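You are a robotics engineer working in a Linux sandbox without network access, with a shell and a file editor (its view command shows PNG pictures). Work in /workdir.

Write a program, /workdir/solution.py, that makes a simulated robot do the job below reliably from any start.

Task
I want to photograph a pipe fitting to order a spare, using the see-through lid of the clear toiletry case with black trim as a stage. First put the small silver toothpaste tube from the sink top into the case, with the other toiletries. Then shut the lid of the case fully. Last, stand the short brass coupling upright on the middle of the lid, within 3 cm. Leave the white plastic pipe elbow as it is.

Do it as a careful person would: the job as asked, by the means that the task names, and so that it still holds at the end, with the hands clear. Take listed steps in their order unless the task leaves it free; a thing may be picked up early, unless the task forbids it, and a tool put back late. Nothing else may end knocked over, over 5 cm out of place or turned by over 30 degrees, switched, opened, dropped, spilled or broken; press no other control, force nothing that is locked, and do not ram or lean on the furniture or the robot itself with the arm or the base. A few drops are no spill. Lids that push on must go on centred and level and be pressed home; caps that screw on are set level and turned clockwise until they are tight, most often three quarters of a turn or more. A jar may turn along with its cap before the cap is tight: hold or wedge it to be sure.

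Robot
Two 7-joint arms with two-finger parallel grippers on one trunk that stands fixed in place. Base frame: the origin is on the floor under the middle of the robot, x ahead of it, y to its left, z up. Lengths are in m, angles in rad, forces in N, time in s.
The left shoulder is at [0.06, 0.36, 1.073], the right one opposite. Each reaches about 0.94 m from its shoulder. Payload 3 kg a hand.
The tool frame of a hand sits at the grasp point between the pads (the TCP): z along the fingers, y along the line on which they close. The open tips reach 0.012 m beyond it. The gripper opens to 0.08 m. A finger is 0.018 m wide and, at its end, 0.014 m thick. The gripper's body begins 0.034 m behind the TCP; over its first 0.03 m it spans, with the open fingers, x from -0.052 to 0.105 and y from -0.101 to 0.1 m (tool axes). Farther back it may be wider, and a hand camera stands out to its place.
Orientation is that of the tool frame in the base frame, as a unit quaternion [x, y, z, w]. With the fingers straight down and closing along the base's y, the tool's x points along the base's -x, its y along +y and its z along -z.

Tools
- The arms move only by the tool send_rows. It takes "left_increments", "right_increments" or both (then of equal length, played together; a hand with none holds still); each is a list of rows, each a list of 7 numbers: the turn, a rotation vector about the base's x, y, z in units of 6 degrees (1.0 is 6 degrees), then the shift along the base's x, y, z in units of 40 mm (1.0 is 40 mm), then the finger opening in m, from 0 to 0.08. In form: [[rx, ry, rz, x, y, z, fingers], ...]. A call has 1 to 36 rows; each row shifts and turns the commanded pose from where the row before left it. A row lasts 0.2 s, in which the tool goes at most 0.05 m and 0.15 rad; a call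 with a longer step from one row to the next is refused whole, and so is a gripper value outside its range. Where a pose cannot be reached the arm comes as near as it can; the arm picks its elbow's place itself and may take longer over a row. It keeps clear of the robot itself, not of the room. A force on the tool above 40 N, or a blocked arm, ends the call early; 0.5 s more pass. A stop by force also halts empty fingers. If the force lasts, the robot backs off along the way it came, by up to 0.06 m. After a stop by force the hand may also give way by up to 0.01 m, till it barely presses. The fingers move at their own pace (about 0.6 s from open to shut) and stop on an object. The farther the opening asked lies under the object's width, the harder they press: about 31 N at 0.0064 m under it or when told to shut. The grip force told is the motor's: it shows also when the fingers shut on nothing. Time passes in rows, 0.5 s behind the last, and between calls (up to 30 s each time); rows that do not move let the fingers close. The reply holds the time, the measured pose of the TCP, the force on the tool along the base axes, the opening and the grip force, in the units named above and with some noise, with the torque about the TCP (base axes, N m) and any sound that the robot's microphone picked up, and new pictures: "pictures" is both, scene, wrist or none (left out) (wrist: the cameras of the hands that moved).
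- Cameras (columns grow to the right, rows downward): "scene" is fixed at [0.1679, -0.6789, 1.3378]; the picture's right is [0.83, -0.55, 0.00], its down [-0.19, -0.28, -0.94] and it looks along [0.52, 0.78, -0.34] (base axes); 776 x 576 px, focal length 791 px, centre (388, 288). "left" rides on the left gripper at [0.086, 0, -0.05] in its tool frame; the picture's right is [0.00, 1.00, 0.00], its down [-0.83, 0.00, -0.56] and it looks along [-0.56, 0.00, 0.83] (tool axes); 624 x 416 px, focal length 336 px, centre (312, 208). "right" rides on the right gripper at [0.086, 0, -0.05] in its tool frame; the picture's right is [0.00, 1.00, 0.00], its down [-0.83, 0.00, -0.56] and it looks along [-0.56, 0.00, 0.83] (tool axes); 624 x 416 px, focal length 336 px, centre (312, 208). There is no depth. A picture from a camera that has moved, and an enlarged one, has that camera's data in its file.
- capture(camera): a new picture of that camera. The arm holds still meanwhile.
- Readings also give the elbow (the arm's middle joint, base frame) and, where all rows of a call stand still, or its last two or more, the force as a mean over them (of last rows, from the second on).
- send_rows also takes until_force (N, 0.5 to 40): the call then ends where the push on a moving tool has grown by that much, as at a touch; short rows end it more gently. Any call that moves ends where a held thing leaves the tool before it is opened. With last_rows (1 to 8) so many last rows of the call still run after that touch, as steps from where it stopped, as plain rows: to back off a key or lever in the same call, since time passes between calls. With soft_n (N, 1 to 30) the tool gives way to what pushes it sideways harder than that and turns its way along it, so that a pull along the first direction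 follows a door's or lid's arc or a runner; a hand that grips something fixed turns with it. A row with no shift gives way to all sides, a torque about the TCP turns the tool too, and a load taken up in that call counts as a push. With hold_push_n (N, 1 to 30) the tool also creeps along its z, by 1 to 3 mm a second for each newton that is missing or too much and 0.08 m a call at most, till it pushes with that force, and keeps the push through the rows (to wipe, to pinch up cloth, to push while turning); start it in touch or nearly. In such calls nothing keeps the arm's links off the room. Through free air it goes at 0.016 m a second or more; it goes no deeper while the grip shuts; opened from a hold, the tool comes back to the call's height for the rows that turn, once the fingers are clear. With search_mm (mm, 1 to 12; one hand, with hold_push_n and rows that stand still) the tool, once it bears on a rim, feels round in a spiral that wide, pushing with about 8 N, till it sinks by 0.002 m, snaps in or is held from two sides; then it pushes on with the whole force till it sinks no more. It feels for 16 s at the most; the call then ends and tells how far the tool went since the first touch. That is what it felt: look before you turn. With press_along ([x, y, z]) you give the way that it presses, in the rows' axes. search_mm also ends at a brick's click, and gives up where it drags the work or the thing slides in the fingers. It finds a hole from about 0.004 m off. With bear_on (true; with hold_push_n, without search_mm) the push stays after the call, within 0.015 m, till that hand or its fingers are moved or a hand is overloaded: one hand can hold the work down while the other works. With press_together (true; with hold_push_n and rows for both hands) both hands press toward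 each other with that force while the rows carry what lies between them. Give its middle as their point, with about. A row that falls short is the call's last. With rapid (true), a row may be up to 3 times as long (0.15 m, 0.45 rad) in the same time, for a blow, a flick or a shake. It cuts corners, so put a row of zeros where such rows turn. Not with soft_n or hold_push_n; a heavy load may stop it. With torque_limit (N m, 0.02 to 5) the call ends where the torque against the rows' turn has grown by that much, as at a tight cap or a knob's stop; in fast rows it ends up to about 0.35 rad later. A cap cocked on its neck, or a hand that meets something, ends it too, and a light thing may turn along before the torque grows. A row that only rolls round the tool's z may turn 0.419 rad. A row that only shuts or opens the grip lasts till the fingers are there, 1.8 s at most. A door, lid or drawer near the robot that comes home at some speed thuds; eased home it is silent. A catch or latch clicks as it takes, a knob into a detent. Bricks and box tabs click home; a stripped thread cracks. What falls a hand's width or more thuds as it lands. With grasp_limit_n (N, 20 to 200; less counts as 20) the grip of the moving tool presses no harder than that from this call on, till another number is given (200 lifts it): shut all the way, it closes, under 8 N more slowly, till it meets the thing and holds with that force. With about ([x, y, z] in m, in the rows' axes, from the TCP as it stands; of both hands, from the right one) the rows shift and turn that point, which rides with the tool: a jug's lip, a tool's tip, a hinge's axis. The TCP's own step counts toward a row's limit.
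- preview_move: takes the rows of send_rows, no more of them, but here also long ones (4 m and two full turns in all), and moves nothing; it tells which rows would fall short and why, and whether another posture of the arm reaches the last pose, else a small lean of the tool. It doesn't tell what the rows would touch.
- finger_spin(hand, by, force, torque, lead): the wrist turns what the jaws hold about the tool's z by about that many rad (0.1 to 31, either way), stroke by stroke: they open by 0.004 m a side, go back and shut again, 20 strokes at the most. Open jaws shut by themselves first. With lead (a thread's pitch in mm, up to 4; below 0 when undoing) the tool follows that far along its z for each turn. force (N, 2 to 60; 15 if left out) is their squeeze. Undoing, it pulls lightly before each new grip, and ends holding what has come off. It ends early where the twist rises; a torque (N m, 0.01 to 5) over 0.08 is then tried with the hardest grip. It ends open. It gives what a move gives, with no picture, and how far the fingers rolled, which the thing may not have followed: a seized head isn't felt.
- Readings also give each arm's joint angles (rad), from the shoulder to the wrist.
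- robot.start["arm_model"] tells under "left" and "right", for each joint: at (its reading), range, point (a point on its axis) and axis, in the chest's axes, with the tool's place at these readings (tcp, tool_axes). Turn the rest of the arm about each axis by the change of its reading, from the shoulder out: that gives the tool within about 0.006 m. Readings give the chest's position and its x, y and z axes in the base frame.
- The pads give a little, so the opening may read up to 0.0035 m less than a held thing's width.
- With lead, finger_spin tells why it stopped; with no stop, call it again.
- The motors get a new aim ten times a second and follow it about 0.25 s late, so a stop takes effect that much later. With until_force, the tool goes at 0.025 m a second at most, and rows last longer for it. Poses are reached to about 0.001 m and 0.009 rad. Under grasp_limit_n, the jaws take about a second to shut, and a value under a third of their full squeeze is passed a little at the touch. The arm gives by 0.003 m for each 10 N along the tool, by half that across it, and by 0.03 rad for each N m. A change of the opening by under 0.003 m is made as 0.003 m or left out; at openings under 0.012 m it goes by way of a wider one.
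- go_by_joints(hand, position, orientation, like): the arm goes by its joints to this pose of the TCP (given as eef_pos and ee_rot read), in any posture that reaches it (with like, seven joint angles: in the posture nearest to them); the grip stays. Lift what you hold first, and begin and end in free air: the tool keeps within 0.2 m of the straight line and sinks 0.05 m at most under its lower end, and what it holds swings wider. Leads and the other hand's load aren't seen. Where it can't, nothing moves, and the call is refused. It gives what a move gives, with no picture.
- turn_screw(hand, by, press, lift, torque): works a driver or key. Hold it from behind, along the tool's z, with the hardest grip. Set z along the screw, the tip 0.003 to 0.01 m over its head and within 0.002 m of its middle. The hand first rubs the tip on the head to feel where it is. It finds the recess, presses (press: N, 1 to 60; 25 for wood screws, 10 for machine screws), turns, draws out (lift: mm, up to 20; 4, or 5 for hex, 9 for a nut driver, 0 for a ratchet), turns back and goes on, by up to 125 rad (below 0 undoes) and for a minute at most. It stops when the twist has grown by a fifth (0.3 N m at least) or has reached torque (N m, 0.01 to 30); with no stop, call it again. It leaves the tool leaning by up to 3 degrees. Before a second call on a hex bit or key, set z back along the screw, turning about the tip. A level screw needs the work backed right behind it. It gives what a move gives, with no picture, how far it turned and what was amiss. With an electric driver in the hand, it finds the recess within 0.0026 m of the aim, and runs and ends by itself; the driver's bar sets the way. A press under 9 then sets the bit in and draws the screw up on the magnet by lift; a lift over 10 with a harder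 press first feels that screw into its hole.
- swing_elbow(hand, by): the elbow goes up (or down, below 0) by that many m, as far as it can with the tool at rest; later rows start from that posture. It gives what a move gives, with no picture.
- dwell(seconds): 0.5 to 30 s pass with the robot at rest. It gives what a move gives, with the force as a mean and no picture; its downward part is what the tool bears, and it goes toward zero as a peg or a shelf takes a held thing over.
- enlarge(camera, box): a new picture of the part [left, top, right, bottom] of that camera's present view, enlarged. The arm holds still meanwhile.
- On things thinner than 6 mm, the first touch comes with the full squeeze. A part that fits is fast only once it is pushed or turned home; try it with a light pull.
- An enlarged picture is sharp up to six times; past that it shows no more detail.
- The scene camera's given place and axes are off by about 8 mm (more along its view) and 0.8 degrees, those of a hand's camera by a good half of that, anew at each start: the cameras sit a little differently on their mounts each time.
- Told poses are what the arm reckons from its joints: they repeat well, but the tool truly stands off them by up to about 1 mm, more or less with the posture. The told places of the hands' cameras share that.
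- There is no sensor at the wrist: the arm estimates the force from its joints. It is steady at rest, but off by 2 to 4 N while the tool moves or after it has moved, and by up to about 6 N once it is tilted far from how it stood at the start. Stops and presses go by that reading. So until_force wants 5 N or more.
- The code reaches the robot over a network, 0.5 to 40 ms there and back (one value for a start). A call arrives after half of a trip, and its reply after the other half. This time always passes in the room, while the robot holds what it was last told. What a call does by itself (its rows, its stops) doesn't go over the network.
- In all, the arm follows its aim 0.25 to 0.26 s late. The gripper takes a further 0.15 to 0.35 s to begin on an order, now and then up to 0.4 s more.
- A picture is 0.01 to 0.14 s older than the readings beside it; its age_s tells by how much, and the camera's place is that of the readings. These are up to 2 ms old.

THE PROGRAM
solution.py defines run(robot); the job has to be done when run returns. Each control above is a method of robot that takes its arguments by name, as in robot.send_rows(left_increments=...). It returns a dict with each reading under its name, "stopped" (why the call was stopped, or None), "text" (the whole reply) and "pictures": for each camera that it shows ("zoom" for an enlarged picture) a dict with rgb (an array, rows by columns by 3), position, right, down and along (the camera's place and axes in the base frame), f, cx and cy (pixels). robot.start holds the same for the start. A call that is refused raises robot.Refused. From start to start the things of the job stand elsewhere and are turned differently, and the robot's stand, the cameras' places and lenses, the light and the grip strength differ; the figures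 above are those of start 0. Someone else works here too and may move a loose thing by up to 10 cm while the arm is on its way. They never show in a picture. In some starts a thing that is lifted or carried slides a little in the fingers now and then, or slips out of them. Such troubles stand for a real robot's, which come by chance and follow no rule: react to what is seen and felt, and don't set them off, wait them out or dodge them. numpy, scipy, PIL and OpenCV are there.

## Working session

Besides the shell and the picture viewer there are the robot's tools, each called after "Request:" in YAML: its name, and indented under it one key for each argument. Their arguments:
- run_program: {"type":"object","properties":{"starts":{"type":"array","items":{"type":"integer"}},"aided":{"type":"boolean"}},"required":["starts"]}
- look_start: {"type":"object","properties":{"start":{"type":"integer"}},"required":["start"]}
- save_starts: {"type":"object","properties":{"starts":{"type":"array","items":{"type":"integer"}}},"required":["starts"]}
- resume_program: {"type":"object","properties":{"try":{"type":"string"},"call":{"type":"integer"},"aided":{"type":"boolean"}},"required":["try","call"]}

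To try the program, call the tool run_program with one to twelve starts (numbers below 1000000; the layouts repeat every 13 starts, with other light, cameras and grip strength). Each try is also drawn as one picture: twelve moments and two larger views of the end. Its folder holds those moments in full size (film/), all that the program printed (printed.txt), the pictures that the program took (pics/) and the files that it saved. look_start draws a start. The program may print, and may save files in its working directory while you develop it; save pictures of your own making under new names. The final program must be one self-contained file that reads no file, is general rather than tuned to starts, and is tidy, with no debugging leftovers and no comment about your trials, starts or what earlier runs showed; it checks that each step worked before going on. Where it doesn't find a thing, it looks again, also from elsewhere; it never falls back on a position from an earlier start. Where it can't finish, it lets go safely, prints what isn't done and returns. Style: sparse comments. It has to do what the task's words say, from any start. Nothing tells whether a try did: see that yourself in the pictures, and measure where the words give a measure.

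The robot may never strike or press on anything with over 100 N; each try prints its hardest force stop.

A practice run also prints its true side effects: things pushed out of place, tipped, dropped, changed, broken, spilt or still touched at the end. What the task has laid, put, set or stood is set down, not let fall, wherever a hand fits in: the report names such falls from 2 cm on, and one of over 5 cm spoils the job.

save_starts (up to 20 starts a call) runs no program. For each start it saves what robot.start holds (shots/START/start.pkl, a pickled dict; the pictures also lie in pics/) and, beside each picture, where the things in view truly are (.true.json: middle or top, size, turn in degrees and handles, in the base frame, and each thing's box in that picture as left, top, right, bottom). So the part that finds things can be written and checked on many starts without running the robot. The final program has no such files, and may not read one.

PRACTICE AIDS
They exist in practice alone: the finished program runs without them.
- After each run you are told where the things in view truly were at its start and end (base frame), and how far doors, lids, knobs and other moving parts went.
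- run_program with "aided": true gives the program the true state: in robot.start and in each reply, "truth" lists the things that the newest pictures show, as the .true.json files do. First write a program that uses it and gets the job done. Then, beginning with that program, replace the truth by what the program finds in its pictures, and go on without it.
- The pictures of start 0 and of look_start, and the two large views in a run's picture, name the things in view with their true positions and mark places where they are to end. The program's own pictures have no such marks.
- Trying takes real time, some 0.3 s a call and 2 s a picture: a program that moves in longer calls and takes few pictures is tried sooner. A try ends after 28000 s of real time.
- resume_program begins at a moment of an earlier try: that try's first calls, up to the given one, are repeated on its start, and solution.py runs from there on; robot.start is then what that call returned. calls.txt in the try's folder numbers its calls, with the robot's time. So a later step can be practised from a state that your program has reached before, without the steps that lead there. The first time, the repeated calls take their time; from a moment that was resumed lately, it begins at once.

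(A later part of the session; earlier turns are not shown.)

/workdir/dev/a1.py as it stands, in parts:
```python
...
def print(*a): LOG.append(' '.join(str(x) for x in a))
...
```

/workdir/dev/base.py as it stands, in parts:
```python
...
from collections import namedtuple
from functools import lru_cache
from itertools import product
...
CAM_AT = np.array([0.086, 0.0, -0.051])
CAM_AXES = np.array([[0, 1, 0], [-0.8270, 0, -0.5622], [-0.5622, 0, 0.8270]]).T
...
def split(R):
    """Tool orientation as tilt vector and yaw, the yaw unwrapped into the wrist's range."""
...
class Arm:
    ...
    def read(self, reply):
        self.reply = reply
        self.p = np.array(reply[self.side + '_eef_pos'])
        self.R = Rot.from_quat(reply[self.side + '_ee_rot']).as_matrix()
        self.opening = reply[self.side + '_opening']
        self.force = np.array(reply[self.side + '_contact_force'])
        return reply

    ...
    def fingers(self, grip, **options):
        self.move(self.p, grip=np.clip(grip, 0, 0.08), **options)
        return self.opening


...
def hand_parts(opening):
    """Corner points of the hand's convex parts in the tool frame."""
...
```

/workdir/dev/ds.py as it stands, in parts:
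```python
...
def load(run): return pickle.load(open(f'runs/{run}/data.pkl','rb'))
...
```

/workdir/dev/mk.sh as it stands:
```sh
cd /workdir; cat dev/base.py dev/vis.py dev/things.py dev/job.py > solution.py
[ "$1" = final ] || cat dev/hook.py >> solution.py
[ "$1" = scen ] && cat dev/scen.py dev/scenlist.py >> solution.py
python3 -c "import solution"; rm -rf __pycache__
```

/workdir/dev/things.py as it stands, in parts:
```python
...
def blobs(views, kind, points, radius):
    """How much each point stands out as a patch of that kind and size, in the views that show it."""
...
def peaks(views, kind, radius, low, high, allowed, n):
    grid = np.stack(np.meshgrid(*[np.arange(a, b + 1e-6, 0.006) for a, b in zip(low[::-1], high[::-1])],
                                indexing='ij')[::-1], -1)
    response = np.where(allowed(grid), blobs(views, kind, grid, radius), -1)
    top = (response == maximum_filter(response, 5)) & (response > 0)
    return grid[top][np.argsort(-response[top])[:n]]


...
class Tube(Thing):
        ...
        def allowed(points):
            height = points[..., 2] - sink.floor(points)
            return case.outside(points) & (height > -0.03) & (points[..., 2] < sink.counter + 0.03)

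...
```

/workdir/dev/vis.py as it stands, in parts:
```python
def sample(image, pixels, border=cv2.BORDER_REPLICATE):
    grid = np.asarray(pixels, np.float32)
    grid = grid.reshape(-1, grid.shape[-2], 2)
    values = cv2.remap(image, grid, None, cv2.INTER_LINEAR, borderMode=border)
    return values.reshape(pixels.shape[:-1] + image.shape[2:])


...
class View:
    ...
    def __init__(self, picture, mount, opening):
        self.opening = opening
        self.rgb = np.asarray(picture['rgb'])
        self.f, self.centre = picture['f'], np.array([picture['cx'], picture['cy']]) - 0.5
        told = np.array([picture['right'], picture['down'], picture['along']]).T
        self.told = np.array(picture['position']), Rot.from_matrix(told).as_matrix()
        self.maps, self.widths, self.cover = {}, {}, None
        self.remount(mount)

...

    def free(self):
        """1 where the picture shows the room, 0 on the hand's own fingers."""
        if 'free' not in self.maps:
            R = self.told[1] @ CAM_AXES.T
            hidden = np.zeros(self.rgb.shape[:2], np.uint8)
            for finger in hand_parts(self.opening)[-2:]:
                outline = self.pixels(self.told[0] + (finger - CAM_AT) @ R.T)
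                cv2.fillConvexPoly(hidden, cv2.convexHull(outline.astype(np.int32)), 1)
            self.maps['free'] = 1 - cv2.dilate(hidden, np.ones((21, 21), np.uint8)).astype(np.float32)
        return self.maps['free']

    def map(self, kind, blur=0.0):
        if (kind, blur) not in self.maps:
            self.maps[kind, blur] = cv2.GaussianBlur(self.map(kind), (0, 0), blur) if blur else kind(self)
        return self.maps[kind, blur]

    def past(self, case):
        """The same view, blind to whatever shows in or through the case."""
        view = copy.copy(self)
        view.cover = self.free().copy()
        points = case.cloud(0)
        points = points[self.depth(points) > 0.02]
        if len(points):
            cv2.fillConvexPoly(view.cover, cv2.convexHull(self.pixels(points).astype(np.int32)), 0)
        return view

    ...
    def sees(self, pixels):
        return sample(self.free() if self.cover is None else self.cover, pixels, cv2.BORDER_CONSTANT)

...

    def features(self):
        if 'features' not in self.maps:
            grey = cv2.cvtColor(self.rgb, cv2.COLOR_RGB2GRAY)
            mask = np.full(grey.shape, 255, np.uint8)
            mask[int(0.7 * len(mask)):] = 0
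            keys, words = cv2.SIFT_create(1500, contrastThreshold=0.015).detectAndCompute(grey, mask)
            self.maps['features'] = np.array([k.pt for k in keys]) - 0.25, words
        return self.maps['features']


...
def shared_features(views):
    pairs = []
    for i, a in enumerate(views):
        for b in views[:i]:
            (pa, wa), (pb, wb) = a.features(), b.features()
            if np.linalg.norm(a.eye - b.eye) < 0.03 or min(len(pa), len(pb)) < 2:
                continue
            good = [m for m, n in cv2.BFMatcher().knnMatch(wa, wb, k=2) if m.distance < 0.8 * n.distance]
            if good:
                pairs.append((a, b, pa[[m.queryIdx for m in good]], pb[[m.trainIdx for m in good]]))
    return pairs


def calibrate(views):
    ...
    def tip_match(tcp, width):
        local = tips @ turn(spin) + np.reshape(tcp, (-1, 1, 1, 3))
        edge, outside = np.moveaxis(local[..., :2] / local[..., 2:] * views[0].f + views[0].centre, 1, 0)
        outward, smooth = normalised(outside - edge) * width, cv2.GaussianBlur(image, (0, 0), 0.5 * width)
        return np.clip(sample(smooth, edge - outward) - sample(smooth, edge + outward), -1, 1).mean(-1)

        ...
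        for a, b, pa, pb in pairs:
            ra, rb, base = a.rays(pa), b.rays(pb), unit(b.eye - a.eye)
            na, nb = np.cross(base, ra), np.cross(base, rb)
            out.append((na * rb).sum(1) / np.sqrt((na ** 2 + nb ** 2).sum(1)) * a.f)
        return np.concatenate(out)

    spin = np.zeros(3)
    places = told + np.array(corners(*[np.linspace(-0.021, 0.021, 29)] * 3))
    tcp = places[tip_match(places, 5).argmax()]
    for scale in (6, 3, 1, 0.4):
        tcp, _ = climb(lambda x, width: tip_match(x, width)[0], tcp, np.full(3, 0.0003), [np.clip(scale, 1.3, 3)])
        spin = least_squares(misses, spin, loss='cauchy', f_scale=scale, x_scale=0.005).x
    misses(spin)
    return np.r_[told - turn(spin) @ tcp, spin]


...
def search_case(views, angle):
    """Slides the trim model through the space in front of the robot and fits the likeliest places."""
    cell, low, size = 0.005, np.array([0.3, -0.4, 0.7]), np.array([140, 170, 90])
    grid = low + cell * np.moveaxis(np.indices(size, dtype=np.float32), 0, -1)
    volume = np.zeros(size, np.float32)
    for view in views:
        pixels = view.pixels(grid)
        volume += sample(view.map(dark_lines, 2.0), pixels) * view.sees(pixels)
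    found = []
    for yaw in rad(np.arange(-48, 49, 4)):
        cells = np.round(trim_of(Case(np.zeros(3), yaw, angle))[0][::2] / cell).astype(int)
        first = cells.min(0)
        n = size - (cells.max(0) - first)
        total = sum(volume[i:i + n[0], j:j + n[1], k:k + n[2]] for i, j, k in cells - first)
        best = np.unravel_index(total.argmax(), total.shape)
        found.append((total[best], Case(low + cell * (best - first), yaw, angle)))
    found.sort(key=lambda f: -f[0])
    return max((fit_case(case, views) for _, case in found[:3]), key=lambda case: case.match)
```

```bash
cd /workdir && paste <(cut -d' ' -f2- runs/022_start40/calls.txt | tail -n +42) <(cut -d' ' -f2- runs/021_start28/calls.txt | tail -n +42) | head -60; for s in 41 42 44 46 50; do echo "== $s"; ls -la runs/022_start$s | tail -n +4; ls runs/022_start$s/pics | wc -l; tail -3 runs/022_start$s/printed.txt; done; ls -la --time-style=full-iso runs/022_start47/pics | tail -5
```

```text
52.8 s send_rows	50.0 s send_rows
56.1 s send_rows	53.3 s send_rows
57.5 s send_rows	54.7 s send_rows
71.6 s send_rows	56.0 s send_rows
101.7 s preview_move	56.0 s preview_move
106.1 s send_rows	58.3 s send_rows
136.1 s capture	58.3 s capture
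166.2 s preview_move	58.4 s preview_move
169.0 s send_rows	60.7 s send_rows
169.2 s capture	60.7 s capture
169.7 s preview_move	60.8 s preview_move
173.4 s send_rows	64.1 s send_rows
173.6 s capture	64.2 s capture
176.6 s send_rows	66.9 s send_rows
178.2 s send_rows	68.8 s send_rows
183.9 s send_rows	73.9 s send_rows
214.8 s send_rows	74.8 s send_rows
216.5 s send_rows	75.9 s send_rows
216.7 s preview_move	75.9 s preview_move
218.4 s send_rows	77.4 s send_rows
218.6 s capture	77.5 s capture
222.2 s send_rows	80.6 s send_rows
223.3 s send_rows	81.5 s send_rows
224.3 s send_rows	82.4 s send_rows
225.8 s send_rows	83.5 s send_rows
226.0 s preview_move	83.5 s preview_move
227.9 s send_rows	85.3 s send_rows
228.4 s capture	85.3 s capture
228.7 s preview_move	85.4 s preview_move
231.1 s send_rows	87.7 s send_rows
231.3 s capture	87.7 s capture
231.8 s preview_move	87.9 s preview_move
232.0 s preview_move	87.9 s preview_move
233.7 s send_rows	90.7 s send_rows
233.9 s capture	90.7 s capture
237.3 s send_rows	93.8 s send_rows
237.5 s capture	93.9 s capture
240.1 s send_rows	96.2 s send_rows
242.1 s send_rows	98.0 s send_rows
243.6 s send_rows	103.4 s send_rows
243.8 s capture	103.4 s capture
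246.0 s send_rows	105.4 s send_rows
246.2 s capture	105.4 s capture
248.4 s send_rows	107.4 s send_rows
250.4 s send_rows	108.9 s send_rows
251.7 s send_rows	110.0 s send_rows
253.5 s send_rows	111.5 s send_rows
253.8 s preview_move	111.5 s preview_move
255.1 s send_rows	112.6 s send_rows
255.2 s capture	112.6 s capture
255.5 s preview_move	112.6 s preview_move
258.0 s send_rows	114.9 s send_rows
258.2 s capture	114.9 s capture
260.2 s send_rows	116.9 s send_rows
== 41
drwxr-xr-x  2 agent agent  4096 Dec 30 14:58 .link
drwxr-xr-x  2 agent agent  4096 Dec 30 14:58 pics
-rw-r--r--  1 agent agent     0 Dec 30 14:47 printed.txt
-rw-r--r--  1 agent agent 56175 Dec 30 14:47 solution.py
30
== 42
drwxr-xr-x  2 agent agent  4096 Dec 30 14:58 .link
drwxr-xr-x  2 agent agent  4096 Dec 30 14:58 pics
-rw-r--r--  1 agent agent     0 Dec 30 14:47 printed.txt
-rw-r--r--  1 agent agent 56175 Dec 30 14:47 solution.py
26
== 44
drwxr-xr-x  2 agent agent  4096 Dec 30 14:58 .link
drwxr-xr-x  2 agent agent  4096 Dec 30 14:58 pics
-rw-r--r--  1 agent agent     0 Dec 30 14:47 printed.txt
-rw-r--r--  1 agent agent 56175 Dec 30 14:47 solution.py
18
== 46
drwxr-xr-x  2 agent agent  4096 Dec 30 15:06 .link
drwxr-xr-x  2 agent agent  4096 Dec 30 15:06 pics
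-rw-r--r--  1 agent agent     0 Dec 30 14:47 printed.txt
-rw-r--r--  1 agent agent 56175 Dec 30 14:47 solution.py
26
== 50
drwxr-xr-x  2 agent agent  4096 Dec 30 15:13 .link
drwxr-xr-x  2 agent agent  4096 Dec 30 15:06 pics
-rw-r--r--  1 agent agent     0 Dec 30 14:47 printed.txt
-rw-r--r--  1 agent agent 56175 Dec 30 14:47 solution.py
26
-rw-r--r-- 1 agent agent 359339 1970-01-01 00:00:00.000000000 +0000 041_right.png
-rw-r--r-- 1 agent agent    196 1970-01-01 00:00:00.000000000 +0000 046_right.json
-rw-r--r-- 1 agent agent 362400 1970-01-01 00:00:00.000000000 +0000 046_right.png
-rw-r--r-- 1 agent agent    201 1970-01-01 00:00:00.000000000 +0000 049_right.json
-rw-r--r-- 1 agent agent 385195 1970-01-01 00:00:00.000000000 +0000 049_right.png
```

View /workdir/runs/022_start47/film.png

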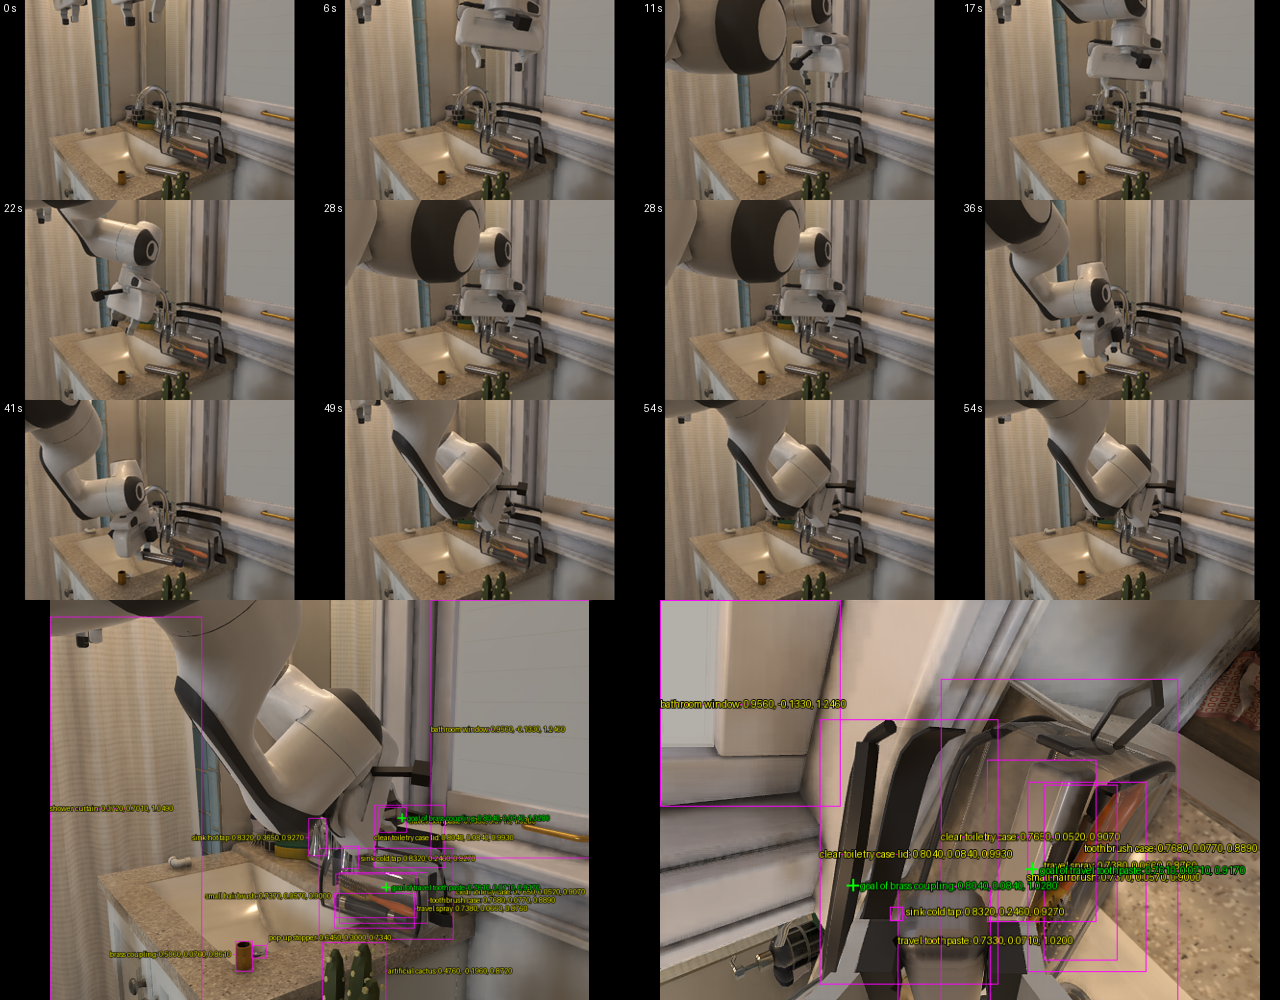

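```bash
cd /workdir && python3 - <<'EOF'
def edit(p, pairs):
    s=open(p).read()
    for a,b in pairs:
        assert s.count(a)==1,(p,s.count(a),a)
        s=s.replace(a,b)
    open(p,'w').write(s)
edit('dev/base.py',[("from functools import lru_cache","from functools import cached_property, lru_cache")])
edit('dev/vis.py',[
("self.maps, self.widths, self.cover = {}, {}, None","self.widths, self.cover = {}, None"),
('''    def free(self):
        """1 where the picture shows the room, 0 on the hand's own fingers."""
        if 'free' not in self.maps:
            R = self.told[1] @ CAM_AXES.T
            hidden = np.zeros(self.rgb.shape[:2], np.uint8)
            for finger in hand_parts(self.opening)[-2:]:
                outline = self.pixels(self.told[0] + (finger - CAM_AT) @ R.T)
                cv2.fillConvexPoly(hidden, cv2.convexHull(outline.astype(np.int32)), 1)
            self.maps['free'] = 1 - cv2.dilate(hidden, np.ones((21, 21), np.uint8)).astype(np.float32)
        return self.maps['free']

    def map(self, kind, blur=0.0):
        if (kind, blur) not in self.maps:
            self.maps[kind, blur] = cv2.GaussianBlur(self.map(kind), (0, 0), blur) if blur else kind(self)
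        return self.maps[kind, blur]
''','''    @cached_property
    def cover(self):
        """1 where the picture shows the room, 0 on the hand's own fingers."""
        R = self.told[1] @ CAM_AXES.T
        hidden = np.zeros(self.rgb.shape[:2], np.uint8)
        for finger in hand_parts(self.opening)[-2:]:
            outline = self.pixels(self.told[0] + (finger - CAM_AT) @ R.T)
            cv2.fillConvexPoly(hidden, cv2.convexHull(outline.astype(np.int32)), 1)
        return 1 - cv2.dilate(hidden, np.ones((21, 21), np.uint8)).astype(np.float32)

    @lru_cache(32)
    def map(self, kind, blur=0.0):
        return cv2.GaussianBlur(self.map(kind), (0, 0), blur) if blur else kind(self)
'''),
("self.widths, self.cover = {}, None","self.widths = {}"),
("view.cover = self.free().copy()","view.cover = self.cover.copy()"),
("sample(self.free() if self.cover is None else self.cover, pixels, cv2.BORDER_CONSTANT)","sample(self.cover, pixels, cv2.BORDER_CONSTANT)"),
('''    def features(self):
        if 'features' not in self.maps:
            grey = cv2.cvtColor(self.rgb, cv2.COLOR_RGB2GRAY)
            mask = np.full(grey.shape, 255, np.uint8)
            mask[int(0.7 * len(mask)):] = 0
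            keys, words = cv2.SIFT_create(1500, contrastThreshold=0.015).detectAndCompute(grey, mask)
            self.maps['features'] = np.array([k.pt for k in keys]) - 0.25, words
        return self.maps['features']
''','''    @cached_property
    def features(self):
        grey = cv2.cvtColor(self.rgb, cv2.COLOR_RGB2GRAY)
        mask = np.full(grey.shape, 255, np.uint8)
        mask[int(0.7 * len(mask)):] = 0
        keys, words = cv2.SIFT_create(1500, contrastThreshold=0.015).detectAndCompute(grey, mask)
        return np.array([k.pt for k in keys]) - 0.25, words
'''),
("a.features(), b.features()","a.features, b.features"),
("tcp = places[tip_match(places, 5).argmax()]","tcp = places[np.argmax([tip_match(layer, 5) for layer in np.split(places, 29)])]"),
('''    grid = low + cell * np.moveaxis(np.indices(size, dtype=np.float32), 0, -1)
    volume = np.zeros(size, np.float32)
    for view in views:
        pixels = view.pixels(grid)
        volume += sample(view.map(dark_lines, 2.0), pixels) * view.sees(pixels)
''','''    layer = np.moveaxis(np.indices([1, *size[1:]]), 0, -1)[0]
    volume = np.zeros(size, np.float32)
    for view, i in product(views, range(size[0])):
        pixels = view.pixels(low + cell * (layer + [i, 0, 0]))
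        volume[i] += sample(view.map(dark_lines, 2.0), pixels) * view.sees(pixels)
'''),
])
edit('dev/things.py',[
("    response = np.where(allowed(grid), blobs(views, kind, grid, radius), -1)\n",
 "    response = np.array([np.where(allowed(layer), blobs(views, kind, layer, radius), -1) for layer in grid])\n")])
EOF
sh dev/mk.sh final; python3 dev/replay.py 021_start28 solution.py; python3 - <<'EOF'
import pickle,numpy as np
a,b=[np.array(pickle.load(open('/tmp/replay_%s.pkl'%n,'rb'))) for n in ('final_v1.py','solution.py')]
print(a.shape,b.shape,abs(a-b).max())
EOF
```

```text
base (119, 119)
1 (120, 120); 2 (121, 121); 3 (179, 183); 4 (179, 183); 5 (191, 190); 6 (191, 190); 7 (180, 204); 8 (180, 204); 9 (188, 204); 10 (188, 204); 11 (183, 204); 12 (195, 204); 13 (195, 204); 14 (195, 204); 15 (195, 204); 16 (195, 204); 17 (195, 204); 18 (195, 204); 19 (195, 204); 20 (195, 204); 21 (195, 204); 22 (201, 204); 23 (185, 204); 24 (191, 204); 25 (194, 204); 26 (194, 204); 
end (184, 204) cpu 5.3 26 26
(47, 3) (47, 3) 0.0
```

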